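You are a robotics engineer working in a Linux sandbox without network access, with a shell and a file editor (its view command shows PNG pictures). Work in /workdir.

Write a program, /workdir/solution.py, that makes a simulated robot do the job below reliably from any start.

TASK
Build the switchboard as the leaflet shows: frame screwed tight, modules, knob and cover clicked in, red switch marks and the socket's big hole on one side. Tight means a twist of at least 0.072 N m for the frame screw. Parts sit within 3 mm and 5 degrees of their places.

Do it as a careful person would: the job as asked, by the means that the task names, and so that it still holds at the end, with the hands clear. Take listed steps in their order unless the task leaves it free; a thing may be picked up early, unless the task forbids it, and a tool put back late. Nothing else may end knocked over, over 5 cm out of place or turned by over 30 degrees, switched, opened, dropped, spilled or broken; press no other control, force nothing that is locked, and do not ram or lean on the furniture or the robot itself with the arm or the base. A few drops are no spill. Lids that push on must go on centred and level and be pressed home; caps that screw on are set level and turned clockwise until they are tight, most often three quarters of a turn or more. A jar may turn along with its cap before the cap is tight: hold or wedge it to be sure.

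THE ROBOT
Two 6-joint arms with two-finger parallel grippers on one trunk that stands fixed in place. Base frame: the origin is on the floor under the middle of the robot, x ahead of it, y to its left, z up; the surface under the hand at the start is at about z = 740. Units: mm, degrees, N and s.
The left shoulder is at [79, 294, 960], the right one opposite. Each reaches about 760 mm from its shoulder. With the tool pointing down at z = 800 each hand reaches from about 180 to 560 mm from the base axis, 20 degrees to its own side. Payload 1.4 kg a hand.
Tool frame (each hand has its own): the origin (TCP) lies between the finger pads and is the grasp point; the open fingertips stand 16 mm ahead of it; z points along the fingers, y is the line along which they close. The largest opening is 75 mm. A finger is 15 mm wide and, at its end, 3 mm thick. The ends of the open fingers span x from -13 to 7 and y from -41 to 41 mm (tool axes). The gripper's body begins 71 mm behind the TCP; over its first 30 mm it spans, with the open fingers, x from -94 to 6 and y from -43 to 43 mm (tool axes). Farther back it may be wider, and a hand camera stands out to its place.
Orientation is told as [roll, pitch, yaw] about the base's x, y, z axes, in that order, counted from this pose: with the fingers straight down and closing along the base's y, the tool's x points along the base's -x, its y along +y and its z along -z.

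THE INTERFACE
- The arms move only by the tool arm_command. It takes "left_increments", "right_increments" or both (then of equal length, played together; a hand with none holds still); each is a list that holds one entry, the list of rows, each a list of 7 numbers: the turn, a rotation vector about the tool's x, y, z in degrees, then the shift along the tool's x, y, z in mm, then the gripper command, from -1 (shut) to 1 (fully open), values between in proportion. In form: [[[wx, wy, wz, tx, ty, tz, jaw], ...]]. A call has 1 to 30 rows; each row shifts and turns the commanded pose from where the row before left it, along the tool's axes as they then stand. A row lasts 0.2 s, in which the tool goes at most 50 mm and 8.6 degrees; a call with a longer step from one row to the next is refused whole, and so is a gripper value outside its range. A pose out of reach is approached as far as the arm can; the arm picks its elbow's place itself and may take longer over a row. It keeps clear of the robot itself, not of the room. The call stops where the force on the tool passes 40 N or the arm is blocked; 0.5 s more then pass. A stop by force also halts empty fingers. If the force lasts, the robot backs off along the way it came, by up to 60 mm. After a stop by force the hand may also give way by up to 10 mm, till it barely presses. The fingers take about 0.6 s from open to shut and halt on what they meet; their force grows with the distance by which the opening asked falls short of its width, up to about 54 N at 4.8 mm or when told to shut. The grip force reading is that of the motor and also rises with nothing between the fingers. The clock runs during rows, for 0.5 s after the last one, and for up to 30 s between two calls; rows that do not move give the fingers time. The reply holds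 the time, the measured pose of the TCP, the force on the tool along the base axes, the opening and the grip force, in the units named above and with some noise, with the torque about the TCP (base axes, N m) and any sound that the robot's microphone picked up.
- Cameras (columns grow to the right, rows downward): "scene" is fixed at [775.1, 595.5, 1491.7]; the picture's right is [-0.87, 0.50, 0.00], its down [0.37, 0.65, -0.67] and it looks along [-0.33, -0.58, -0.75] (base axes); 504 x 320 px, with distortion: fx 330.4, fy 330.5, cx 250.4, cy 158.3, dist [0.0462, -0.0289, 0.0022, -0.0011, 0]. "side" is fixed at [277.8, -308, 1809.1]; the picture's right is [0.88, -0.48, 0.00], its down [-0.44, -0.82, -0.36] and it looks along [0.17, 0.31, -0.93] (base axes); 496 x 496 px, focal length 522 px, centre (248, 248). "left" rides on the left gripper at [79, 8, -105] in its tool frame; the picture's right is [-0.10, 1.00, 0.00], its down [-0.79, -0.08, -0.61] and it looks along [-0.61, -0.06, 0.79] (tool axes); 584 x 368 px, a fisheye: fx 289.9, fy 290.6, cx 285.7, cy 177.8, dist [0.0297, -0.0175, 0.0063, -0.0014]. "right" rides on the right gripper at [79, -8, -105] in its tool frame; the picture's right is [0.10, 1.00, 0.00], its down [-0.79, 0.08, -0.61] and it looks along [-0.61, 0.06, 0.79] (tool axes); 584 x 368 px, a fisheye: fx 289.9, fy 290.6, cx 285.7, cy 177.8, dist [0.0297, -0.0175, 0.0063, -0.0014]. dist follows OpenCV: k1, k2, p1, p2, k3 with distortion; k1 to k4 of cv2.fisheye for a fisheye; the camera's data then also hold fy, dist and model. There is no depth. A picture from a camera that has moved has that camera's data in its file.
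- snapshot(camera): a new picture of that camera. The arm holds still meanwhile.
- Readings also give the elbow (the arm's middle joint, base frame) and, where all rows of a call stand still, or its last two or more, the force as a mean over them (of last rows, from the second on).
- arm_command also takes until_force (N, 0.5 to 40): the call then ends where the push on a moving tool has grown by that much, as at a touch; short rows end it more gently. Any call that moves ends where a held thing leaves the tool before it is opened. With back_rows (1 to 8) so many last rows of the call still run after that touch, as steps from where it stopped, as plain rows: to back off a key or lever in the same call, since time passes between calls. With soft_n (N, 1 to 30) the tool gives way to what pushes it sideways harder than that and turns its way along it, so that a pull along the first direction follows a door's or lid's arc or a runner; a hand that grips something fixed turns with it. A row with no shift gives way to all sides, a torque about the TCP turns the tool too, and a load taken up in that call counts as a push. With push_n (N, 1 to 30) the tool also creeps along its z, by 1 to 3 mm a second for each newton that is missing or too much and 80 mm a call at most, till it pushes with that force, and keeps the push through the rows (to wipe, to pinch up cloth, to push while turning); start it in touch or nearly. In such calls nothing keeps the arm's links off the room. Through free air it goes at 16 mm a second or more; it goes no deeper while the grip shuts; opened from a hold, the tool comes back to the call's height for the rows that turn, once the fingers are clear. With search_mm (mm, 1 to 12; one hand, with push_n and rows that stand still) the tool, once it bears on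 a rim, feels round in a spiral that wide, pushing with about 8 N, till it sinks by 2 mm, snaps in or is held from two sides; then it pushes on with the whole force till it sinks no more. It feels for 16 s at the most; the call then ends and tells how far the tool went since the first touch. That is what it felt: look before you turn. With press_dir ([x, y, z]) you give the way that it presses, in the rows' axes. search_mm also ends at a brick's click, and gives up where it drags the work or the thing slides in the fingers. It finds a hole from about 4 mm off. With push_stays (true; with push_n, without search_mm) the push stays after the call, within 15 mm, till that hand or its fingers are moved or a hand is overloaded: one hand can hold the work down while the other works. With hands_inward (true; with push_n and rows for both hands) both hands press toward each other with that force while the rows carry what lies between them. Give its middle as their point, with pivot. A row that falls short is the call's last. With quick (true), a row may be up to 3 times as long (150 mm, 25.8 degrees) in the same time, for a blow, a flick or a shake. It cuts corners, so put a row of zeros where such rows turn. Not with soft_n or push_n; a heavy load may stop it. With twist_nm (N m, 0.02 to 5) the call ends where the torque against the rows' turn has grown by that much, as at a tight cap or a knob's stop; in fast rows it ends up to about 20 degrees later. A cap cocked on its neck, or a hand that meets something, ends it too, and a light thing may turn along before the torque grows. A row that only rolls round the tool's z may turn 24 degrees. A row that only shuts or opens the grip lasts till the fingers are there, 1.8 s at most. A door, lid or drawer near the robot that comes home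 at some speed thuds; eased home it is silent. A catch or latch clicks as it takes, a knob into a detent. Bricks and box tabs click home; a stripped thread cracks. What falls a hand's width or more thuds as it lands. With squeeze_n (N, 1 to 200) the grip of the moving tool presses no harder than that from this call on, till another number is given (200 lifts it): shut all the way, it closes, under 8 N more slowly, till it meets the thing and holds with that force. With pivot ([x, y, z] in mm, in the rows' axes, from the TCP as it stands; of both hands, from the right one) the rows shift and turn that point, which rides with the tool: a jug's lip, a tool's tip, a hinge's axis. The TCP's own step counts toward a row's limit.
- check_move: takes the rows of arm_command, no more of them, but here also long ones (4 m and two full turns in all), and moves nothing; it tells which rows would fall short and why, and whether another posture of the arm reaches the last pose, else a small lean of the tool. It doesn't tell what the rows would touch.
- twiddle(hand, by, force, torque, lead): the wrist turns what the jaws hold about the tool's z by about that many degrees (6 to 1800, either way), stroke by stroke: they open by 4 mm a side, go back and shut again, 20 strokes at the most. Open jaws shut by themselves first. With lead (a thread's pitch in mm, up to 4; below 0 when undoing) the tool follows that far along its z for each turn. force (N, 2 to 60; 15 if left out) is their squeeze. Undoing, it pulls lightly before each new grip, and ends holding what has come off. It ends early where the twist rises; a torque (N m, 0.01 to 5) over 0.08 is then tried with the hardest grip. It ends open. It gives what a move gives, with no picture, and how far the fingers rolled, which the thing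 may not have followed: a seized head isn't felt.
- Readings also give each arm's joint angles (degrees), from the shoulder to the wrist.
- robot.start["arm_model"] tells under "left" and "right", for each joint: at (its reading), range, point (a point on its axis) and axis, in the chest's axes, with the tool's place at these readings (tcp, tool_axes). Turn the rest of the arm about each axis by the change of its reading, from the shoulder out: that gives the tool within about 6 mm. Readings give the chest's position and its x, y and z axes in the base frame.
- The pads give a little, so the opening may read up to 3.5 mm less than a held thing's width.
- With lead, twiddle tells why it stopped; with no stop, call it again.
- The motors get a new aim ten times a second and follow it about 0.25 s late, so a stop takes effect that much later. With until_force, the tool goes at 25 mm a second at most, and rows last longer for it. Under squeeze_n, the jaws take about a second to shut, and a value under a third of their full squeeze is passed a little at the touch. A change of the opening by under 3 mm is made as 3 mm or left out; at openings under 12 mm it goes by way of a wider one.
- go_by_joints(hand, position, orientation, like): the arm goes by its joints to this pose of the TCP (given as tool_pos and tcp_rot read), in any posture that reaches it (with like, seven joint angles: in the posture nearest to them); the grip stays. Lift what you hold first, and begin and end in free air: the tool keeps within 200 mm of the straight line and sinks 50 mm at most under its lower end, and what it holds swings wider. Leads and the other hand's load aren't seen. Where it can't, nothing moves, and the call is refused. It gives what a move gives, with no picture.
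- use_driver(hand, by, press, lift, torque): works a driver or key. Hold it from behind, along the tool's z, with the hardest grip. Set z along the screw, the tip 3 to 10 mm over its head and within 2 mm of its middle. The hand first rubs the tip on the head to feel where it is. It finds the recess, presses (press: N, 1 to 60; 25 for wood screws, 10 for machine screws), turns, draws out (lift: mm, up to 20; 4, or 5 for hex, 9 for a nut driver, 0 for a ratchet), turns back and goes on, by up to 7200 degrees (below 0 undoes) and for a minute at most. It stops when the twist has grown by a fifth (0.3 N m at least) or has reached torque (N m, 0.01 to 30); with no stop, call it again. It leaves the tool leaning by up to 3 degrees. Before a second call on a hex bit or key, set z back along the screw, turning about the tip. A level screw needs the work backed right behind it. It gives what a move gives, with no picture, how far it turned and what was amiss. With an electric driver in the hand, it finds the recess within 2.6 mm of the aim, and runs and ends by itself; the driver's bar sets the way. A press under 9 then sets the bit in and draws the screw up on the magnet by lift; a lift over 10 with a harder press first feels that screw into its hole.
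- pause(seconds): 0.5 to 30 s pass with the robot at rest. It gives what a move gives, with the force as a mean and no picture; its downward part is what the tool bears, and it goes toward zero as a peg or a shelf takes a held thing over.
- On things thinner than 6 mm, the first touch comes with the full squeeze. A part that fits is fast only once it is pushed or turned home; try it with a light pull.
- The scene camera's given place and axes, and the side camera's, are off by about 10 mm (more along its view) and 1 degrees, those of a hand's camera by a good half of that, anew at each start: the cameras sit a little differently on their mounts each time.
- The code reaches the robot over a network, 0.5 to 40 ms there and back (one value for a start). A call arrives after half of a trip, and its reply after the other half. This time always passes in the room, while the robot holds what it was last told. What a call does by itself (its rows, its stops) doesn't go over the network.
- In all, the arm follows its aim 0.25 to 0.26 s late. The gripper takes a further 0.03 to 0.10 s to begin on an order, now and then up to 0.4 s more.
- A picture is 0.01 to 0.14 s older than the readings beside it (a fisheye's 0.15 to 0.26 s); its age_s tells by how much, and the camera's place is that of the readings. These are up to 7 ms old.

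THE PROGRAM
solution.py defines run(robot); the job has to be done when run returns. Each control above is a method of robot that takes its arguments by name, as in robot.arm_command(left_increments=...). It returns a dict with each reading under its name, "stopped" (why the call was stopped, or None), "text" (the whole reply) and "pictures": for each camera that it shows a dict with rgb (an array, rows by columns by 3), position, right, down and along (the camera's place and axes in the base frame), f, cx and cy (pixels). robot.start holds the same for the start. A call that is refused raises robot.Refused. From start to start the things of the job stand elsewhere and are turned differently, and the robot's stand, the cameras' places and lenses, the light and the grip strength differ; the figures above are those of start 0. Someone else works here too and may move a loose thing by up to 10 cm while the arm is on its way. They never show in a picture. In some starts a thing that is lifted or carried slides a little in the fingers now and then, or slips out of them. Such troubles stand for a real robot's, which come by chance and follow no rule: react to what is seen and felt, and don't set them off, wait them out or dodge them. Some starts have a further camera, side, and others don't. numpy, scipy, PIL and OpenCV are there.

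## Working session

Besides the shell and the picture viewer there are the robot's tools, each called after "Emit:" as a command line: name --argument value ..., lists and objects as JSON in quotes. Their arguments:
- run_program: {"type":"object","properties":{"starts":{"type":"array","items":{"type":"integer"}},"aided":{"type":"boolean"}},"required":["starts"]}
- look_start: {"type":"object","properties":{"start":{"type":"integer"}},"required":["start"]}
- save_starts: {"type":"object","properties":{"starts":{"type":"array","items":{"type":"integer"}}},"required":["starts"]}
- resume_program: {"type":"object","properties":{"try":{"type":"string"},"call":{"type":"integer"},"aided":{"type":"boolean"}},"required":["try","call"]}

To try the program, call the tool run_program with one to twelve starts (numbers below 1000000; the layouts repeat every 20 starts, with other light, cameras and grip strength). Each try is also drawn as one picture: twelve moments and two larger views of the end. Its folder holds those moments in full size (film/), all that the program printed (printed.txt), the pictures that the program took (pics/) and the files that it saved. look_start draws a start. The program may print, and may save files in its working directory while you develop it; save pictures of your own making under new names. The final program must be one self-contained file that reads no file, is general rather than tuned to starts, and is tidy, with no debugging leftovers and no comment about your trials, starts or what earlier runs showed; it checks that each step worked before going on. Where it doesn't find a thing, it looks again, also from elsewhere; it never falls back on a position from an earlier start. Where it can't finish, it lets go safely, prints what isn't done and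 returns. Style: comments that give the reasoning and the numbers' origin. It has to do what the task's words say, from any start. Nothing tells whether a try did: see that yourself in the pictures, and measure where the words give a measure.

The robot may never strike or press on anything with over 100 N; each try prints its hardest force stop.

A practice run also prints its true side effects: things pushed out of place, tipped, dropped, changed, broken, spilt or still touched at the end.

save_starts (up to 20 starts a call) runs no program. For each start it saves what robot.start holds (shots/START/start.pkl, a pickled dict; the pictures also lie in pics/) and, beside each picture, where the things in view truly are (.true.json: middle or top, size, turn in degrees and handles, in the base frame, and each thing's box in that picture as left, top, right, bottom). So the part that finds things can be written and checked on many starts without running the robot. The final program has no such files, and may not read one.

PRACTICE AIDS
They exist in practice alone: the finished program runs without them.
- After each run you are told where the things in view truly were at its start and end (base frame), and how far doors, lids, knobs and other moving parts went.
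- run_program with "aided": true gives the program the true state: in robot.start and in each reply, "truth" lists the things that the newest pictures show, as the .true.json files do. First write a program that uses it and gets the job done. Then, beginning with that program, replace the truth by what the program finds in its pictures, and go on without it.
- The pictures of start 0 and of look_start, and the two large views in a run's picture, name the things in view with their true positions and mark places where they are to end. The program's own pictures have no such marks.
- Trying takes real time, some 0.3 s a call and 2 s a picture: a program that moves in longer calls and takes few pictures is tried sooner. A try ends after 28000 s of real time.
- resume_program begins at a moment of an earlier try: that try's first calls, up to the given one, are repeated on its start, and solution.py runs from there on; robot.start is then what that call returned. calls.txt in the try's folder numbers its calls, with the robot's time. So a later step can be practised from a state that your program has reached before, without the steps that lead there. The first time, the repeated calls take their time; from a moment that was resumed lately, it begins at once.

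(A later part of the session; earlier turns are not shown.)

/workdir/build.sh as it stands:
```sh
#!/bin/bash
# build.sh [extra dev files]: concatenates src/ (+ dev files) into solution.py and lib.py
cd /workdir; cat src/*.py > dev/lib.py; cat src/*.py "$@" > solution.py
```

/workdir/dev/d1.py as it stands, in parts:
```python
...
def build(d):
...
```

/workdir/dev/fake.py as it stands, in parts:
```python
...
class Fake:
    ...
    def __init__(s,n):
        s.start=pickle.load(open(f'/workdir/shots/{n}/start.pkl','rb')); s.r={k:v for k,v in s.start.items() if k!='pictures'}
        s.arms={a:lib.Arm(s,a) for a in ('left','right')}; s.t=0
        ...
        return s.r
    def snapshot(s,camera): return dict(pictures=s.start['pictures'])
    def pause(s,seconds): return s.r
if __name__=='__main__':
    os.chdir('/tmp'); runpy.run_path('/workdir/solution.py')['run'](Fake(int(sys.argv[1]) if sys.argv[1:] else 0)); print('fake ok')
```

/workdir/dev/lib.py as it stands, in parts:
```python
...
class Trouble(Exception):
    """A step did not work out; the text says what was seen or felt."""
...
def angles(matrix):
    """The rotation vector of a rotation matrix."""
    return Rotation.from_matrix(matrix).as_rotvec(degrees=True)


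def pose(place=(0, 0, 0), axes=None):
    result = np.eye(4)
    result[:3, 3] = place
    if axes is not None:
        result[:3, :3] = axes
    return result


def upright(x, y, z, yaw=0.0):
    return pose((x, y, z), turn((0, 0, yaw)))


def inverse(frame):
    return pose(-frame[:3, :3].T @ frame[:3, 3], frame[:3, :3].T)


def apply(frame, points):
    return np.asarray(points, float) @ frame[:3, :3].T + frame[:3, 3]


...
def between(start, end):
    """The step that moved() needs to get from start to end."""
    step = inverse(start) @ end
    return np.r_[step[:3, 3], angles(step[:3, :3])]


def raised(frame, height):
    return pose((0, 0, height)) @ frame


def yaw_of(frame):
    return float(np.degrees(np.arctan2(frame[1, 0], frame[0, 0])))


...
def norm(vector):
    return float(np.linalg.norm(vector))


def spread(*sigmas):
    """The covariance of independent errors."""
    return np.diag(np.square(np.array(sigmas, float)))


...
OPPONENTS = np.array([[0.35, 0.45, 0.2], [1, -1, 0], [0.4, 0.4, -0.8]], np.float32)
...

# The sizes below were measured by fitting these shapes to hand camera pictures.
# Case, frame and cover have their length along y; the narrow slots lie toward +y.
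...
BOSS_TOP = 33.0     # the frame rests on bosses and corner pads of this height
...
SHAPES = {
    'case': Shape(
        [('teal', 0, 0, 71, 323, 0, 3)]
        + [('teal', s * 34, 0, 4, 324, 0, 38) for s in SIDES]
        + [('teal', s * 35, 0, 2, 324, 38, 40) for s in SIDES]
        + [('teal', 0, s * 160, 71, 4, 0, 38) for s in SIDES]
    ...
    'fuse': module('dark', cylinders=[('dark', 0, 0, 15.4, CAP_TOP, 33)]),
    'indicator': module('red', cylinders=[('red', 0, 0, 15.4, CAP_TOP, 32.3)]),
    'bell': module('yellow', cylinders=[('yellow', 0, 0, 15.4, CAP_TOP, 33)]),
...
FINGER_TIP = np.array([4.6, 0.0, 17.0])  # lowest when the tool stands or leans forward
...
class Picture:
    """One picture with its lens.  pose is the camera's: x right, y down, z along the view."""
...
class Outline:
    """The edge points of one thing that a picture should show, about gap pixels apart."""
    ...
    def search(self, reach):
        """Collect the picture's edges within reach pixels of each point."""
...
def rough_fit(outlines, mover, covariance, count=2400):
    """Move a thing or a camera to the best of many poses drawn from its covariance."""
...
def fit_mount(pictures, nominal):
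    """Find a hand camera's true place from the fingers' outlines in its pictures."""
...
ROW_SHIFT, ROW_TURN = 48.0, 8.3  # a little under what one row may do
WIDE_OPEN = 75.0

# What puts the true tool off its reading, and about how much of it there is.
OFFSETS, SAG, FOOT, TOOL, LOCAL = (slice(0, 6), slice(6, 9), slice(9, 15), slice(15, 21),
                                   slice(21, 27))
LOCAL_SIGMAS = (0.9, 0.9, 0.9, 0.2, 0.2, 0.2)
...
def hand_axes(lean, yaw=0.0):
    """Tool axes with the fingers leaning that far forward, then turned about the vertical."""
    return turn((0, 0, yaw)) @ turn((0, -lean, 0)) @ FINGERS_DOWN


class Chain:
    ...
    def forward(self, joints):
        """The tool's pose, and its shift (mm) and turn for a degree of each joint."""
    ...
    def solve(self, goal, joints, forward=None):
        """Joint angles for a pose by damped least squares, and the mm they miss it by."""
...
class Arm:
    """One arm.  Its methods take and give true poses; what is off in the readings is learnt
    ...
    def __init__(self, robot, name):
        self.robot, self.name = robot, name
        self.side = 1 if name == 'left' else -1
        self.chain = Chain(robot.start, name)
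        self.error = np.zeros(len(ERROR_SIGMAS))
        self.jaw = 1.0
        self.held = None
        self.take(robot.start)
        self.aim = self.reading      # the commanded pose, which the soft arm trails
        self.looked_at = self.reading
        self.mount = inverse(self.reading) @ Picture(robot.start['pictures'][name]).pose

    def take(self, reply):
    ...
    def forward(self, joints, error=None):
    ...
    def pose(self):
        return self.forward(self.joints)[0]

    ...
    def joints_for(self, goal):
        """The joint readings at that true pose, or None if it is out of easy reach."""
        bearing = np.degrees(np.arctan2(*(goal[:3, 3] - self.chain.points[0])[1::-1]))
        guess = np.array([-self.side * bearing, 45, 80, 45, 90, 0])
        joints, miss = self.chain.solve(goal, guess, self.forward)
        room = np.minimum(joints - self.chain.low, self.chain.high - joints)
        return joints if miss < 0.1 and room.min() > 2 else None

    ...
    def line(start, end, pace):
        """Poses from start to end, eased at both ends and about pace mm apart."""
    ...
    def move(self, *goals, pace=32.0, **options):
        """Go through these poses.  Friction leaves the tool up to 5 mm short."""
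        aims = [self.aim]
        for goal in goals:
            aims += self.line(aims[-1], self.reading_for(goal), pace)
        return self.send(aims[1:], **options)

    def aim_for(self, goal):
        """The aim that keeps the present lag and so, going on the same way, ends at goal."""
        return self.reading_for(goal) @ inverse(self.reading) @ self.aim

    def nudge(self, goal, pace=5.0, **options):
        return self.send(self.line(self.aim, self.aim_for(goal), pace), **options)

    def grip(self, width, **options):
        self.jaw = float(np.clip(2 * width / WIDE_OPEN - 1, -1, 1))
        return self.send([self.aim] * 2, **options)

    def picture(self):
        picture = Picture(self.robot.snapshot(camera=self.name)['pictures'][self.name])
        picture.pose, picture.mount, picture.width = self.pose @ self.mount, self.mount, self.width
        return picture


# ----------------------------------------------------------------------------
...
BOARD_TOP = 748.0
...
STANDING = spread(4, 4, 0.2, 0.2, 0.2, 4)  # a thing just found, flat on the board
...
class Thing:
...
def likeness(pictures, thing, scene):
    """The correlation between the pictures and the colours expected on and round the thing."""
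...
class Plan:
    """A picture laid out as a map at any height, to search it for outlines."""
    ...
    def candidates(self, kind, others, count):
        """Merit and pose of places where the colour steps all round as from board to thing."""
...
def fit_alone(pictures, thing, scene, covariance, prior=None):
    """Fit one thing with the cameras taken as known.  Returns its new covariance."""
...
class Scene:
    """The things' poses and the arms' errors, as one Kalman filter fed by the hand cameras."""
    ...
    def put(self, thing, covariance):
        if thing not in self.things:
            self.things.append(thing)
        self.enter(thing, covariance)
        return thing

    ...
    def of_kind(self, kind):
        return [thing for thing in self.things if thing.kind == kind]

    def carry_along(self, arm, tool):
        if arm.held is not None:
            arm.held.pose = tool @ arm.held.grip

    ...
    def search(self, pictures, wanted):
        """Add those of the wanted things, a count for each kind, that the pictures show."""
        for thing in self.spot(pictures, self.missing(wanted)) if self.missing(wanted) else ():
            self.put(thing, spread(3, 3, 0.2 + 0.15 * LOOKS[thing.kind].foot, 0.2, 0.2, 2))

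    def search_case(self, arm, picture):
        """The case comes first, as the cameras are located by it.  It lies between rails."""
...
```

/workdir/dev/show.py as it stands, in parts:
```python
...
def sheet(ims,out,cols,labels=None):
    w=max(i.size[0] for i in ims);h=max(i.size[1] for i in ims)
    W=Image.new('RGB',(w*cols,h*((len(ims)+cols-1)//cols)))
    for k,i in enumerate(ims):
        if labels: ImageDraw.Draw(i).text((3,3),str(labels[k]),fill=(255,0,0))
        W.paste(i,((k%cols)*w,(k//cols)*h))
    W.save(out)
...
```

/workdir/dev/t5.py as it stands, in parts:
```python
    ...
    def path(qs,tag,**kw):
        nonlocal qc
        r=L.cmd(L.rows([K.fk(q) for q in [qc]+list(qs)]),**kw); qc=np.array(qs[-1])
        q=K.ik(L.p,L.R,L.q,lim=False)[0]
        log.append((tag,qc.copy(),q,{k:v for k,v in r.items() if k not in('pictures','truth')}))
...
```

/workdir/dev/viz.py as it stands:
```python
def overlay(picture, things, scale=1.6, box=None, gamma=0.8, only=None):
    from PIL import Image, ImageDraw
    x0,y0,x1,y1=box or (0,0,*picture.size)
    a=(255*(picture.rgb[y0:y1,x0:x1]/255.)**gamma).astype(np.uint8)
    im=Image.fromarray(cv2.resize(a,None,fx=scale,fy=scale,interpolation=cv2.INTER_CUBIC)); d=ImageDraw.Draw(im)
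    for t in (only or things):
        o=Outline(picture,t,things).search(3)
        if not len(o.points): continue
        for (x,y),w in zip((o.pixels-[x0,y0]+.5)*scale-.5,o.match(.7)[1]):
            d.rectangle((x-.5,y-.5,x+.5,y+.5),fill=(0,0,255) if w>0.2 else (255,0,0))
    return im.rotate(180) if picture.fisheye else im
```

```bash
cd /workdir; python3 - <<'E'
p='src/40_arm.py'; s=open(p).read()
a=s.index("    def aim_for(self"); b=s.index("    def grip(self")
s=s[:a]+'''    def nudge(self, goal, pace=5.0, **options):
        """Go a short way to goal, allowing for the friction of each joint."""
        wanted = self.joints_for(goal)
        if wanted is None:
            raise Trouble(f'the {self.name} arm does not reach {goal[:3, 3].round().tolist()}')
        need = wanted - self.joints
        lag = self.chain.solve(self.aim, self.joints)[0] - self.joints
        # A joint that goes on keeps its lag; one that turns back needs it on the other side.
        way = np.sign(need) * (np.abs(need) > SLIGHT)
        lag = np.where(way * lag < FRICTION * np.abs(way), way * FRICTION, lag)
        return self.send(self.line(self.aim, self.chain.forward(wanted + lag)[0], pace), **options)

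'''+s[b:]
s=s.replace("WIDE_OPEN = 75.0\n","""WIDE_OPEN = 75.0
# Degrees by which each joint must at least be led to move, and changes too small to ask for.
FRICTION = np.array([0.05, 0.3, 0.15, 0.15, 0.15, 0.15])
SLIGHT = np.array([0.03, 0.1, 0.08, 0.12, 0.12, 0.12])
""")
open(p,'w').write(s)
E
cat > src/60_job.py <<'E'
# ----------------------------------------------------------------------------
# The job
# ----------------------------------------------------------------------------

SMALL_THINGS = {'fuse': 1, 'indicator': 1, 'switch': 4, 'bell': 1, 'dimmer': 1, 'socket': 1,
                'knob': 1, 'block': 1}
LONG_THINGS = {'frame': 1, 'cover': 1}
CLEAR = BOARD_TOP + 72  # what travels at this height passes over the finished switchboard
LEANS = range(0, 50, 5)
HELD = spread(1.5, 1.5, 1.5, 2, 2, 2)  # how a thing shifts as the fingers close on it


def grasp(x, y, z, lean, yaw=0.0):
    """The tool's pose on a thing, with the middle between the fingertips at that point."""
    axes = hand_axes(lean, yaw)
    return pose(np.array([x, y, z]) - axes @ FINGER_TIP, axes)


def lowest(arm, tool):
    """The height of the lowest point of the fingers and of what they hold."""
    points = [FINGER_TIP]
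    if arm.held is not None:
        shape = arm.held.shape
        points += list(apply(arm.held.grip, list(product(*zip(shape.least, shape.most)))))
    return apply(tool, points)[:, 2].min()


class Job:
    def __init__(self, robot):
        self.robot = robot
        self.left, self.right = self.arms = Arm(robot, 'left'), Arm(robot, 'right')
        self.scene = Scene(self.arms)

    def one(self, kind):
        return self.scene.of_kind(kind)[0]

    # -- getting about

    def park(self, arm):
        self.travel(arm, pose((300, arm.side * 330, 930), hand_axes(0)), alone=False)
        arm.parked = True

    def travel(self, arm, goal, alone=True):
        """Rise, go across, and come down on goal."""
        for other in self.arms:
            if alone and other is not arm and not other.parked:
                self.park(other)
        arm.parked = False
        start = arm.pose
        rise, fall = (max(0.0, CLEAR - lowest(arm, tool)) for tool in (start, goal))
        way = [raised(start, rise)] * int(rise > 3) + [raised(goal, fall)] * int(fall > 3) + [goal]
        for _ in range(3):
            while way and not arm.move(way[0])['stopped']:
                way.pop(0)
        if way:
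            raise Trouble(f'the {arm.name} arm was stopped: {arm.reply["stopped"]}')

    def stand_over(self, arm, x, y, z):
        """Bring the tool there, as upright as the arm's reach allows."""
        lean = next((lean for lean in LEANS
                     if arm.joints_for(pose((x + 15, y, z), hand_axes(lean))) is not None), 45)
        self.travel(arm, pose((x, y, z), hand_axes(lean)))
        arm.rest()

    def survey(self):
        """Look over the board with both hands, and find the things and the cameras' errors."""
        pictures = []
        for arm in self.right, self.left:
            first = Picture(self.robot.start['pictures'][arm.name])
            first.width, own = arm.width, []
            # Different openings show the fingers against different things, and hide others.
            for x, y, z, width in ((440, 80, 920, 75), (450, 170, 910, 40), (460, 280, 910, 75),
                                   (560, 280, 855, 10)):
                arm.open_to(width)
                self.stand_over(arm, x, arm.side * y, z)
                own.append(arm.picture())
                if len(own) <= 2:
                    arm.mount = fit_mount([first] + own, arm.given_mount)
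                picture = own[-1]
                picture.pose, picture.mount = arm.pose @ arm.mount, arm.mount
                if self.scene.things:
                    self.scene.look(arm, picture)
                else:
                    self.scene.search_case(arm, picture)
                if self.scene.things:
                    self.scene.search([picture], SMALL_THINGS)
                    pictures.append(self.scene.look(arm, picture))
        self.scene.search(pictures, LONG_THINGS)

    # -- picking and placing

    def choose(self, arms, grips, *places):
        """The first grip, and an arm, with which a thing is reached at all these places."""
        for grip in grips:
            for arm in arms:
                tools = [place @ grip for place in places]
                tools += [raised(tool, CLEAR + 15 - BOARD_TOP) for tool in tools[:1]]
                tools += [raised(tool, 45) for tool in tools[1:-1]]
                if all(arm.joints_for(pose((12, 0, 0)) @ tool) is not None for tool in tools):
                    return arm, grip
        raise Trouble('no arm reaches both the part and its place')

    def close_in(self, arm, goal, heights):
        """Come down on a goal, which is asked for anew after a look from each height."""
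        self.travel(arm, raised(goal(), heights[0] + 8))
        for height in heights:
            arm.nudge(raised(goal(), height))
            arm.rest()
            self.scene.look(arm)

    def creep(self, arm, goal, heights):
        for height in heights:
            arm.nudge(raised(goal, height))

    def pick(self, arm, thing, grip, opening, squeeze):
        arm.open_to(opening)
        self.close_in(arm, lambda: thing.pose @ grip, (45, 20))
        self.creep(arm, thing.pose @ grip, (12, 6, 3, 1, 0))
        arm.grip(0, squeeze_n=squeeze)
        thing.grip, thing.grip_covariance = inverse(arm.pose) @ thing.pose, HELD
        arm.held = thing
        arm.move(raised(arm.pose, 25), pace=8)
        arm.rest()
        self.scene.look(arm)

    def release(self, arm, opening):
        thing, arm.held = arm.held, None
        thing.pose, thing.grip = arm.pose @ thing.grip, None
        self.scene.put(thing, HELD)
        arm.grip(opening)

    def seat_frame(self):
        frame, case = self.one('frame'), self.one('case')
        flip = 180 * (abs(between(case.pose, frame.pose)[5]) > 90)

        def place():
            return case.pose @ upright(0, 0, BOSS_TOP, flip)

        # The fingers go into the slots beside the middle one and close on its two ribs.
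        arm, grip = self.choose(self.arms[::-1], [
            grasp(-3 * np.cos(np.radians(yaw)), 0, 0.5, lean, yaw) for lean in LEANS for yaw in (0, 180)],
            frame.pose, place())
        self.pick(arm, frame, grip, 42, 40)
        self.close_in(arm, lambda: place() @ inverse(frame.grip), (30, 18))
        self.creep(arm, place() @ inverse(frame.grip), (15, 13, 11, 10, 9, 8, 7, 6, 5, 4, 3, 2, 1, 0))
        self.scene.look(arm)
        self.release(arm, 38)
        arm.move(raised(arm.pose, 35), pace=8)
        arm.rest()
        self.scene.look(arm)


E
python3 - <<'E'
p='/workdir/src/40_arm.py'; s=open(p).read()
s=s.replace('''    def grip(self, width, **options):
        self.jaw = float(np.clip(2 * width / WIDE_OPEN - 1, -1, 1))
        return self.send([self.aim] * 2, **options)
''','''    def open_to(self, width):
        """Set the opening for the rows to come."""
        self.jaw = float(np.clip(2 * width / WIDE_OPEN - 1, -1, 1))

    def grip(self, width, **options):
        self.open_to(width)
        return self.send([self.aim] * 3, **options)

    def rest(self):
        """Stand still for a moment: a picture is up to a quarter of a second old."""
        return self.send([self.aim])
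''')
s=s.replace("""        self.mount = inverse(self.reading) @ Picture(robot.start['pictures'][name]).pose
""","""        self.given_mount = inverse(self.reading) @ Picture(robot.start['pictures'][name]).pose
        self.mount = self.given_mount
""").replace("        self.held = None\n","        self.held = None\n        self.parked = False\n")
open(p,'w').write(s)
E
cat > dev/shim.py <<'E'
# ---- dev shim: logging, overlays, checkpoints -------------------------------------------
import os, pickle, sys, io, time, traceback
np.set_printoptions(precision=1, suppress=True, linewidth=220)
exec(open('/workdir/dev/viz.py').read())
LOG = open('log.txt', 'w'); os.makedirs('dbg', exist_ok=True)
def log(*a): print(*a, file=LOG, flush=True)
class Spy:
    def __init__(s, robot): s.r=robot; s.start=robot.start; s.Refused=robot.Refused; s.n=0; s.truth=None
    def __getattr__(s, name):
        f=getattr(s.r,name)
        def g(**kw):
            s.n+=1; r=f(**kw); s.last=r
            if r.get('truth'): s.truth=r['truth']
            if name not in ('arm_command','snapshot'): log(s.n,name,kw,'->',' | '.join(l for l in r['text'].split('\n') if not l.startswith(('left','right','chest'))))
            else:
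                ex=[l for l in r['text'].split('\n') if l and not l.startswith(('left','right','chest','time_s','truth')) ] if name=='arm_command' else []
                if ex: log(s.n,'   TEXT',' | '.join(ex)[:400])
            return r
        return g
def true_of(spy,thing):
    tr=spy.truth; tr=tr.get('things',tr) if isinstance(tr,dict) else tr or []
    c=[t for t in tr if thing.kind in t['name'].split() and not(thing.kind=='dimmer' and 'knob' in t['name']) and not (thing.kind=='frame' and 'screw' in t['name'])]
    if c:
        t=min(c,key=lambda t:norm(np.array(t['centre'])-thing.pose[:3,3])); return f"true {t['centre']} yaw {t['yaw']} tilt {t['tilt']} z {t['foot_top_z']}"
    return ''
def rel(scene,T):
    "pose in the true world's frame, by way of the case"
    c=scene.of_kind('case'); T=(upright(470,-75,748)@inverse(c[0].pose) if c else np.eye(4))@T
    return T
def show(T): return f'{T[:3,3]}{angles(T[:3,:3])}'
_send,_nudge,_look=Arm.send,Arm.nudge,Scene.look
def send(self,aims,**o):
    sent=aims[-1]; r=_send(self,aims,**o)
    T=rel(JOB.scene,self.pose); miss=''
    if getattr(self,'_goal',None) is not None:
        G=self._goal; P=self.pose; miss=f'miss {P[:3,3]-G[:3,3]}{angles(P[:3,:3]@G[:3,:3].T)}'; self._goal=None
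    log(self.robot.n,self.name[0],len(aims),f'tip {apply(T,FINGER_TIP)} lag {sent[:3,3]-self.reading[:3,3]} F {self.force} w {self.width} g {r[self.name+"_finger_force"]}',miss,o or '')
    return r
def nudge(self,goal,*a,**o): self._goal=goal; return _nudge(self,goal,*a,**o)
def look(self,arm,picture=None):
    b=arm.pose; old={t:t.pose for t in self.things}; g=arm.held.grip if arm.held else None
    P=_look(self,arm,picture); n=arm.robot.n
    log(n,'LOOK',arm.name,between(b,arm.pose),' '.join(f'{t.kind[:3]}:{t.quality:.1f}' for t in self.things if t.quality>0))
    for t in self.things:
        if t is arm.held: log('     held',t.kind,'%.2f'%t.quality,'dgrip',between(g,t.grip),show(rel(self,t.pose)),true_of(arm.robot,t))
        elif t.grip is None and norm(between(old[t],t.pose)[:5])>0.8: log('     moved',t.kind,between(old[t],t.pose),show(rel(self,t.pose)),true_of(arm.robot,t))
    keep=Picture.__new__(Picture); keep.__dict__={k:v for k,v in P.__dict__.items() if k!='image'}
    pickle.dump((keep.__dict__,[(t.kind,t.pose) for t in self.things]),open(f'dbg/{n:04d}.pkl','wb'))
    return P
Arm.send,Arm.nudge,Scene.look=send,nudge,look
class _P(pickle.Pickler):
    def persistent_id(s,o):
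        if isinstance(o,Spy): return ('spy',0)
        if isinstance(o,Shape): return ('shape',[k for k,v in SHAPES.items() if v is o][0])
        if isinstance(o,type) and o.__name__ in ('Job','Arm','Scene','Thing','Chain','Picture') : return ('class',o.__name__)
def checkpoint(name):
    _P(open(f'{name}.ck','wb')).dump((JOB,JOB.robot.n)); log('CHECKPOINT',name,JOB.robot.n); print('ck',name,JOB.robot.n,end='; ')
def restore(spy,path):
    class U(pickle.Unpickler):
        def persistent_load(s,p): return spy if p[0]=='spy' else SHAPES[p[1]] if p[0]=='shape' else globals()[p[1]]
    job,spy.n=U(open(path,'rb')).load(); return job
def run(robot):
    global JOB
    spy=Spy(robot); t0=time.time()
    JOB=restore(spy,'/workdir/runs/'+RESUME) if RESUME else Job(spy)
    try: steps(JOB)
    except Exception: s=traceback.format_exc(); log(s); print(s[-500:])
    print('real %.0f s'%(time.time()-t0))
E
cat > dev/x.py <<'E'
RESUME=None
def steps(job):
    job.survey(); checkpoint('survey'); log([t.kind for t in job.scene.things])
    job.seat_frame(); checkpoint('frame')
E
cat > dev/v.py <<'E'
"v.py RUN scale cols [box=x0,y0,x1,y1] [raw] n n n : overlays of the looks -> m.png"
import sys,pickle,glob; sys.path.insert(0,'/workdir/dev')
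from lib import *; from show import sheet
exec(open('/workdir/dev/viz.py').read())
def load(run,n):
    d,th=pickle.load(open(glob.glob(f'/workdir/runs/{run}*/dbg/{n:04d}.pkl')[0],'rb')); P=Picture.__new__(Picture); P.__dict__=d
    P.image=cv2.GaussianBlur(P.rgb.astype(np.float32),(0,0),.6)@OPPONENTS.T
    return P,[Thing(k,p) for k,p in th]
if __name__=='__main__':
    run,sc,cols,*a=sys.argv[1:]; box=None; raw=False; ims=[]; lab=[]
    for x in a:
        if x.startswith('box='):
            x0,y0,x1,y1=map(int,x[4:].split(',')); box=(584-x1,368-y1,584-x0,368-y0)   # given in the upright picture
        elif x in('raw','fit'): raw=x=='raw'
        elif ':' in x: run=x[:-1]
        else:
            P,T=load(run,int(x)); ims.append(overlay(P,[] if raw else T,float(sc),box,0.7)); lab.append(x)
    sheet(ims,'/workdir/m.png',int(cols),lab)
E
python3 - <<'E'
p='/workdir/dev/fake.py'; s=open(p).read()
s=s.replace("s.r={k:v for k,v in s.start.items() if k!='pictures'}","s.r={k:v for k,v in s.start.items() if k!='pictures'}; s.r.setdefault('text',''); s.r.setdefault('stopped',None)")
s=s.replace("def snapshot(s,camera): return dict(pictures=s.start['pictures'])","def snapshot(s,camera): return dict(pictures=s.start['pictures'],text='')")
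s=s.replace("""    os.chdir('/tmp'); runpy.run_path('/workdir/solution.py')['run'](Fake(int(sys.argv[1]) if sys.argv[1:] else 0)); print('fake ok')""",
"""    os.chdir('/tmp'); G={'__name__':'sol'}; exec(compile(open('/workdir/solution.py').read(),'/workdir/solution.py','exec'),G)
    from s4 import TRUE
    def look(self,arm,picture=None):
        for t in self.things: t.quality=0.9
        if arm.held: self.carry_along(arm,arm.pose)
        return picture or arm.picture()
    def case(self,arm,p):
        for k,x,y,z in TRUE: self.put(G['Thing'](k,lib.upright(x,y,z)),lib.spread(1,1,1,1,1,1))
    G['_look']=look; G['Scene'].search_case=case; G['fit_mount']=lambda p,m:m
    F=Fake(int(sys.argv[1]) if sys.argv[1:] else 0)
    if G.get('RESUME'):
        j=G['restore'](None,'/workdir/runs/'+G['RESUME'])
        for a in j.arms: F.r={**F.r,**{k:v for k,v in a.reply.items() if k.startswith(a.name)}}; F.arms[a.name].chain=a.chain; F.arms[a.name].take(F.r)
    G['run'](F); print('fake ok')""")
open(p,'w').write(s)
E
cat > b.sh <<'E'
#!/bin/bash
# dev build + dry run
cd /workdir; ./build.sh dev/shim.py dev/x.py; OMP_NUM_THREADS=1 python3 dev/fake.py 0
E
chmod +x b.sh; ./b.sh; tail -32 /tmp/log.txt | cut -c1-150 | head -12
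```

```text
ck survey 26; ck frame 71; real 1 s
fake ok
     held frame 0.90 dgrip [0. 0. 0. 0. 0. 0.] [575. -75. 783.][ 0. -0.  0.] 
45 r 2 tip [573.7 -74.2 824.1] lag [ 0. -0.  0.] F [ 1.5 -0.4  0.1] w 0.0 g 0.1  
46 r 4 tip [468.7 -74.2 823.1] lag [ 0. -0.  0.] F [ 1.5 -0.4  0.1] w 0.0 g 0.1  
47 r 3 tip [467.8 -74.7 812.2] lag [ 0. -0.  0.] F [ 1.5 -0.4  0.1] w 0.0 g 0.1 miss [-0.8 -0.5 -2.9][-0.2  0.3 -0. ] 
48 r 1 tip [467.8 -74.7 812.2] lag [ 0. -0.  0.] F [ 1.5 -0.4  0.1] w 0.0 g 0.1  
49 LOOK right [0. 0. 0. 0. 0. 0.] cas:0.9 rai:0.9 fra:0.9 cov:0.9 fus:0.9 bel:0.9 ind:0.9 swi:0.9 swi:0.9 swi:0.9 swi:0.9 dim:0.9 soc:0.9 kno:0.9 blo:
     held frame 0.90 dgrip [0. 0. 0. 0. 0. 0.] [469.1 -75.6 808.1][-0.2  0.3 -0. ] 
50 r 3 tip [467.7 -74.8 800.2] lag [ 0. -0.  0.] F [ 1.5 -0.4  0.1] w 0.0 g 0.1 miss [-0.9 -0.5 -2.9][-0.2  0.3 -0. ] 
51 r 1 tip [467.7 -74.8 800.2] lag [ 0. -0.  0.] F [ 1.5 -0.4  0.1] w 0.0 g 0.1  
52 LOOK right [0. 0. 0. 0. 0. 0.] cas:0.9 rai:0.9 fra:0.9 cov:0.9 fus:0.9 bel:0.9 ind:0.9 swi:0.9 swi:0.9 swi:0.9 swi:0.9 dim:0.9 soc:0.9 kno:0.9 blo:
     held frame 0.90 dgrip [0. 0. 0. 0. 0. 0.] [469.  -75.6 796.1][-0.2  0.3 -0. ] 
53 r 1 tip [468.4 -74.4 799.5] lag [ 0. -0.  0.] F [ 1.5 -0.4  0.1] w 0.0 g 0.1 miss [-0.3 -0.2 -0.6][-0.  0. -0.] 
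```

Emit:
run_program --starts '[0]' --aided true

```text
start 0: the program ran to its end; ended at 35 s after 26 calls; force stops 0; side effects: none; picture: runs/011_start0/film.png
truly, at the start (base frame, mm): module frame middle [575.0, -75.0, 763.0], turned -90.0 degrees; fuse module middle [460.0, 145.0, 765.0], turned -90.0 degrees; indicator module middle [460.0, 265.0, 765.0], turned -90.0 degrees; switch module middle [550.0, 145.0, 765.0], turned -90.0 degrees; switch module middle [550.0, 205.0, 765.0], turned -90.0 degrees; switch module middle [550.0, 265.0, 765.0], turned -90.0 degrees; switch module middle [640.0, 205.0, 765.0], turned -90.0 degrees; bell module middle [460.0, 205.0, 765.0], turned -90.0 degrees; dimmer module middle [460.0, -310.0, 768.0], turned -90.0 degrees; socket module middle [460.0, -395.0, 763.0], turned -90.0 degrees; dimmer knob middle [545.0, -310.0, 756.0], turned -90.0 degrees; cover plate middle [680.0, -75.0, 763.0], turned -90.0 degrees; switchboard case middle [470.0, -75.0, 768.0], turned -90.0 degrees; yellow t-shirt middle [549.0, 492.0, 772.0], its own corners (two of the hem, then the upper outer ends) [[545.0, 571.0, 741.0], [553.0, 499.0, 741.0], [451.0, 443.0, 741.0], [626.0, 547.0, 741.0]], the middle of its top edge [526.0, 408.0, 745.0], 20% lying open; switchboard board middle [570.0, -75.0, 749.0], turned -90.0 degrees
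truly, at the end (base frame, mm): module frame middle [575.0, -75.0, 763.0], turned -90.0 degrees; frame screw middle [625.0, -305.0, 759.0], turned -90.0 degrees; frame screw middle [625.0, -345.0, 759.0], turned -90.0 degrees; fuse module middle [460.0, 145.0, 765.0], turned -90.0 degrees; indicator module middle [460.0, 265.0, 765.0], turned -90.0 degrees; switch module middle [550.0, 145.0, 765.0], turned -90.0 degrees; switch module middle [550.0, 205.0, 765.0], turned -90.0 degrees; switch module middle [550.0, 265.0, 765.0], turned -90.0 degrees; switch module middle [640.0, 205.0, 765.0], turned -90.0 degrees; bell module middle [460.0, 205.0, 765.0], turned -90.0 degrees; dimmer module middle [460.0, -310.0, 768.0], turned -90.0 degrees; socket module middle [460.0, -395.0, 763.0], turned -90.0 degrees; dimmer knob middle [545.0, -310.0, 756.0], turned -90.0 degrees; cover plate middle [680.0, -75.0, 763.0], turned -90.0 degrees; yellow t-shirt middle [549.0, 492.0, 772.0], its own corners (two of the hem, then the upper outer ends) [[545.0, 571.0, 741.0], [553.0, 499.0, 741.0], [451.0, 443.0, 741.0], [626.0, 547.0, 741.0]], the middle of its top edge [526.0, 408.0, 745.0], 20% lying open; switchboard leaflet middle [858.0, 145.0, 873.0], turned -90.0 degrees
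ck survey 26; most recent call last):
  File "solution.py", line 1325, in run
    try: steps(JOB)
         ~~~~~^^^^^
  File "solution.py", line 1331, in steps
    job.seat_frame(); checkpoint('frame')
    ~~~~~~~~~~~~~~^^
  File "solution.py", line 1240, in seat_frame
    frame, case = self.one('frame'), self.one('case')
                  ~~~~~~~~^^^^^^^^^
  File "solution.py", line 1142, in one
    return self.scene.of_kind(kind)[0]
           ~~~~~~~~~~~~~~~~~~~~~~~~^^^
IndexError: list index out of range

real 75 s
```

```bash
cd /workdir; cut -c1-230 runs/011_start0/log.txt | head -60; ls runs/011_start0/dbg
```

```text
1 l 5 tip [295.9 330.  912.8] lag [-0.5 -0.   0.2] F [ 5.4 -1.2  1.3] w 75.0 g 0.1  
2 r 14 tip [436.4 -81.1 904.6] lag [ 0.5  1.1 -1.9] F [-4.8 -2.8 -1.3] w 75.0 g 0.0  
3 r 1 tip [436.4 -80.9 904.7] lag [ 0.5  1.  -2. ] F [-3.3 -1.6 -1.7] w 75.0 g 0.1  
4 LOOK right [-6.5  3.3  0.4 -1.8 -2.5  0.3] cas:0.9 rai:0.9
     moved case [13.4  7.6 -0.  -0.   0.  -0.1] [470. -75. 748.][0. 0. 0.] true [470.0, -75.0, 768.0] yaw -90.0 tilt 0 z [748.0, 788.0]
     moved rails [13.6  7.6  0.   0.  -0.  -0.1] [470.1 -75.  748. ][ 0. -0. -0.] 
4 LOOK right [ 0.4 -1.7 -0.2 -0.2 -0.1 -0.1] cas:0.9 rai:0.9 kno:1.0 swi:1.0 swi:1.0 ind:1.0 swi:1.0 soc:0.9 fus:1.0 bel:1.0 blo:0.9 dim:0.9
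     moved switch [ 1.   0.7  0.   0.   0.  -0.4] [639.  203.8 748. ][0.1 0.  1.1] true [640.0, 205.0, 765.0] yaw -90.0 tilt 0 z [748.0, 782.0]
5 r 3 tip [ 432.  -166.1  893.7] lag [ 0.2  0.8 -0.7] F [-11.3  -2.2  -2.7] w 40.0 g 0.1  
6 r 1 tip [ 431.9 -165.9  894.1] lag [ 0.3  0.6 -1.1] F [-3.  -1.  -0.3] w 40.0 g 0.1  
7 LOOK right [-5.1  1.9  0.2  0.5 -0.5 -0.2] cas:0.9 rai:1.0 kno:1.0 swi:1.0 swi:0.9 swi:0.9 soc:1.0 fus:1.0 bel:1.0 blo:1.0 dim:0.9
     moved socket [-1.   0.1 -0.  -0.1  0.  -0.4] [ 460.  -395.6  748. ][-0.1  0.1  0.2] true [460.0, -395.0, 763.0] yaw -90.0 tilt 0 z [748.0, 779.0]
     moved dimmer [-0.9  0.7  0.  -0.   0.  -0.1] [ 460.1 -310.6  747.9][-0.2  0.1 -0.3] true [460.0, -310.0, 768.0] yaw -90.0 tilt 0 z [748.0, 789.0]
7 LOOK right [-0.3  0.2 -0.   0.  -0.1 -0. ] cas:1.0 rai:1.0 kno:1.0 swi:1.0 swi:0.9 swi:0.9 soc:1.0 fus:1.0 bel:1.0 blo:0.9 dim:0.9
8 r 4 tip [ 435.7 -276.1  891.2] lag [-1.  -0.4  1.8] F [9.5 0.5 1.2] w 75.0 g 0.0  
9 r 1 tip [ 435.7 -276.5  890.9] lag [-1.1 -0.   2.1] F [2.6 0.4 1.3] w 75.0 g 0.0  
10 LOOK right [-4.2  0.4 -0.6 -0.  -0.1  0. ] cas:1.0 rai:1.0 kno:0.9 swi:1.0 swi:1.0 swi:0.9 soc:1.0 blo:1.0 dim:1.0
     moved socket [-0.6  0.5  0.  -0.  -0.  -0.1] [ 460.  -395.3  748.1][-0.1  0.1  0. ] true [460.0, -395.0, 763.0] yaw -90.0 tilt 0 z [748.0, 779.0]
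     moved dimmer [-0.6  0.6  0.1  0.   0.  -0. ] [ 460.  -310.1  748.1][-0.2  0.1 -0.3] true [460.0, -310.0, 768.0] yaw -90.0 tilt 0 z [748.0, 789.0]
10 LOOK right [-0.2  0.   0.  -0.  -0.   0. ] cas:1.0 rai:0.9 kno:0.9 swi:1.0 swi:1.0 swi:0.9 soc:1.0 blo:1.0 dim:1.0
11 r 4 tip [ 537.4 -282.9  843. ] lag [ 0.4 -1.2 -5.4] F [-9.2 -0.4 -1. ] w 9.2 g 0.1  
12 r 1 tip [ 538.  -282.5  842.2] lag [-0.1 -1.6 -4.6] F [-1.2  0.7  0.6] w 9.2 g 0.0  
13 LOOK right [-0.2  1.7 -0.4 -0.1  0.  -0.1] cas:1.0 rai:0.8 kno:1.0 soc:1.0 blo:1.0 dim:1.0
13 LOOK right [ 0.1  0.1 -0.  -0.  -0.  -0. ] cas:1.0 rai:0.8 kno:1.0 soc:1.0 blo:1.0 dim:1.0
14 r 9 tip [ 274.6 -314.5  912.6] lag [-2.3 -0.4  0.5] F [2.4 1.1 1.1] w 9.2 g 0.2  
15 l 9 tip [443.1  83.9 904.1] lag [ 0.1 -0.3 -1.4] F [-7.7  3.6 -1.7] w 75.0 g 0.2  
16 l 1 tip [443.   83.5 904.2] lag [ 0.1  0.1 -1.5] F [-3.5  2.8 -1.8] w 75.0 g 0.0  
17 LOOK left [ 5.6  7.8  0.3 -1.6  4.3 -3.4] cas:1.0 rai:0.9 kno:1.0 swi:0.9 ind:1.0 swi:1.0 fus:1.0 bel:0.9 blo:1.0 dim:0.9
17 LOOK left [ 0.3 -0.1 -0.1 -0.   0.  -0. ] cas:0.9 rai:0.9 kno:0.9 swi:0.9 ind:1.0 swi:1.0 fus:1.0 bel:0.9 blo:1.0 dim:0.9 swi:1.0
18 l 3 tip [457.9 172.4 892.2] lag [0.  0.7 0.8] F [ 5.4 -1.3  0.2] w 40.0 g 0.0  
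19 l 1 tip [457.9 172.9 892.1] lag [0.  0.1 1. ] F [ 2.9 -1.7  1.6] w 40.0 g 0.0  
20 LOOK left [ 4.2 -0.6  0.2  0.3  0.2  0.1] cas:1.0 rai:0.9 kno:0.9 swi:1.0 swi:0.9 ind:0.9 swi:0.9 fus:0.9 bel:1.0 blo:0.9 swi:0.9
20 LOOK left [ 0.1 -0.1  0.1  0.   0.   0. ] cas:1.0 rai:0.9 kno:0.9 swi:1.0 swi:0.9 ind:0.9 swi:0.9 fus:0.9 bel:1.0 blo:0.9 swi:0.9
21 l 4 tip [475.5 281.5 895.8] lag [ 0.1  0.1 -3. ] F [ 5.  -0.2  1.3] w 75.0 g 0.0  
22 l 1 tip [475.2 281.4 895.4] lag [ 0.3  0.2 -2.5] F [-3.  -0.4 -0.5] w 75.0 g 0.0  
23 LOOK left [ 2.7  0.1 -1.   0.1 -0.2  0.1] cas:1.0 rai:0.9 swi:1.0 swi:0.9 ind:1.0 swi:1.0 fus:1.0 bel:1.0 blo:1.0 swi:1.0
23 LOOK left [ 0.2 -0.1 -0.2 -0.  -0.  -0. ] cas:1.0 rai:0.9 swi:1.0 swi:0.9 ind:1.0 swi:1.0 fus:1.0 bel:1.0 blo:1.0 swi:1.0
24 l 4 tip [577.2 274.3 836.4] lag [0.9 0.  1.2] F [-14.8   1.8  -1.5] w 10.2 g 0.1  
25 l 1 tip [576.9 274.9 836.5] lag [ 1.2 -0.6  1.2] F [-8.9  1.4 -1.5] w 10.2 g 0.0  
26 LOOK left [ 5.5  1.7  1.4 -0.   0.3  0. ] cas:1.0 rai:0.9 swi:1.0 swi:1.0 swi:1.0 fus:0.8 swi:1.0
26 LOOK left [ 0.2 -0.  -0.1 -0.   0.  -0. ] cas:1.0 rai:0.9 swi:1.0 swi:1.0 swi:1.0 fus:0.8 swi:1.0
CHECKPOINT survey 26
['case', 'rails', 'knob', 'switch', 'switch', 'indicator', 'switch', 'socket', 'fuse', 'bell', 'block', 'dimmer', 'switch', 'cover']
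Traceback (most recent call last):
  File "solution.py", line 1325, in run
    try: steps(JOB)
         ~~~~~^^^^^
  File "solution.py", line 1331, in steps
    job.seat_frame(); checkpoint('frame')
    ~~~~~~~~~~~~~~^^
  File "solution.py", line 1240, in seat_frame
    frame, case = self.one('frame'), self.one('case')
                  ~~~~~~~~^^^^^^^^^
  File "solution.py", line 1142, in one
    return self.scene.of_kind(kind)[0]
           ~~~~~~~~~~~~~~~~~~~~~~~~^^^
IndexError: list index out of range

0004.pkl
0007.pkl
0010.pkl
0013.pkl
0017.pkl
0020.pkl
0023.pkl
0026.pkl
```

```bash
cd /workdir/dev; cat > z7.py <<'E'
from v import *
import lib
np.set_printoptions(precision=1,suppress=True,linewidth=200)
Ps=[load('011',n)[0] for n in (4,7,10,13,17,20,23,26)]; T=load('011',26)[1]
G=sorted([(m,k,g) for k,P in enumerate(Ps) for m,g in Plan(P).candidates('frame',T,3)],key=lambda e:-e[0])
print(T[0].pose[:3,3],yaw_of(T[0].pose)); print(' '.join('%d:%.2f(%d,%d,%d)'%(k,m,g[0,3],g[1,3],yaw_of(g)) for m,k,g in G[:10]))
for m,k,g in G[:3]:
    t=Thing('frame',g); C=STANDING+spread(0,0,2,0,0,0); sc=T+[t]
    rough_fit([Outline(Ps[k],t,sc)],t,C,900); a=t.pose[:3,3].copy(); fit_alone(Ps,t,sc,C); print(a,t.pose[:3,3],t.quality,likeness(Ps,t,sc))
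E
python3 z7.py
```

```text
[475.1 -75.9 748. ] 3.9845120939699936
2:0.94(574,-80,4) 6:0.93(574,-52,3) 0:0.90(574,-68,3) 5:0.81(574,-68,4) 3:0.77(578,-100,4) 6:0.77(578,-100,6) 6:0.77(582,-148,4) 1:0.76(566,-20,6) 4:0.72(586,-224,4) 0:0.72(566,52,3)
[573.8 -72.6 758.5] [576.3 -69.4 757. ] 0.5720437230871149 0.6100232217089798
[573.7 -63.2 760.6] [577.  -68.3 757.9] 0.5264026402640264 0.6290971350700983
[575.4 -69.9 757.2] [576.7 -69.4 757. ] 0.5813492063492064 0.6200458079882883
```

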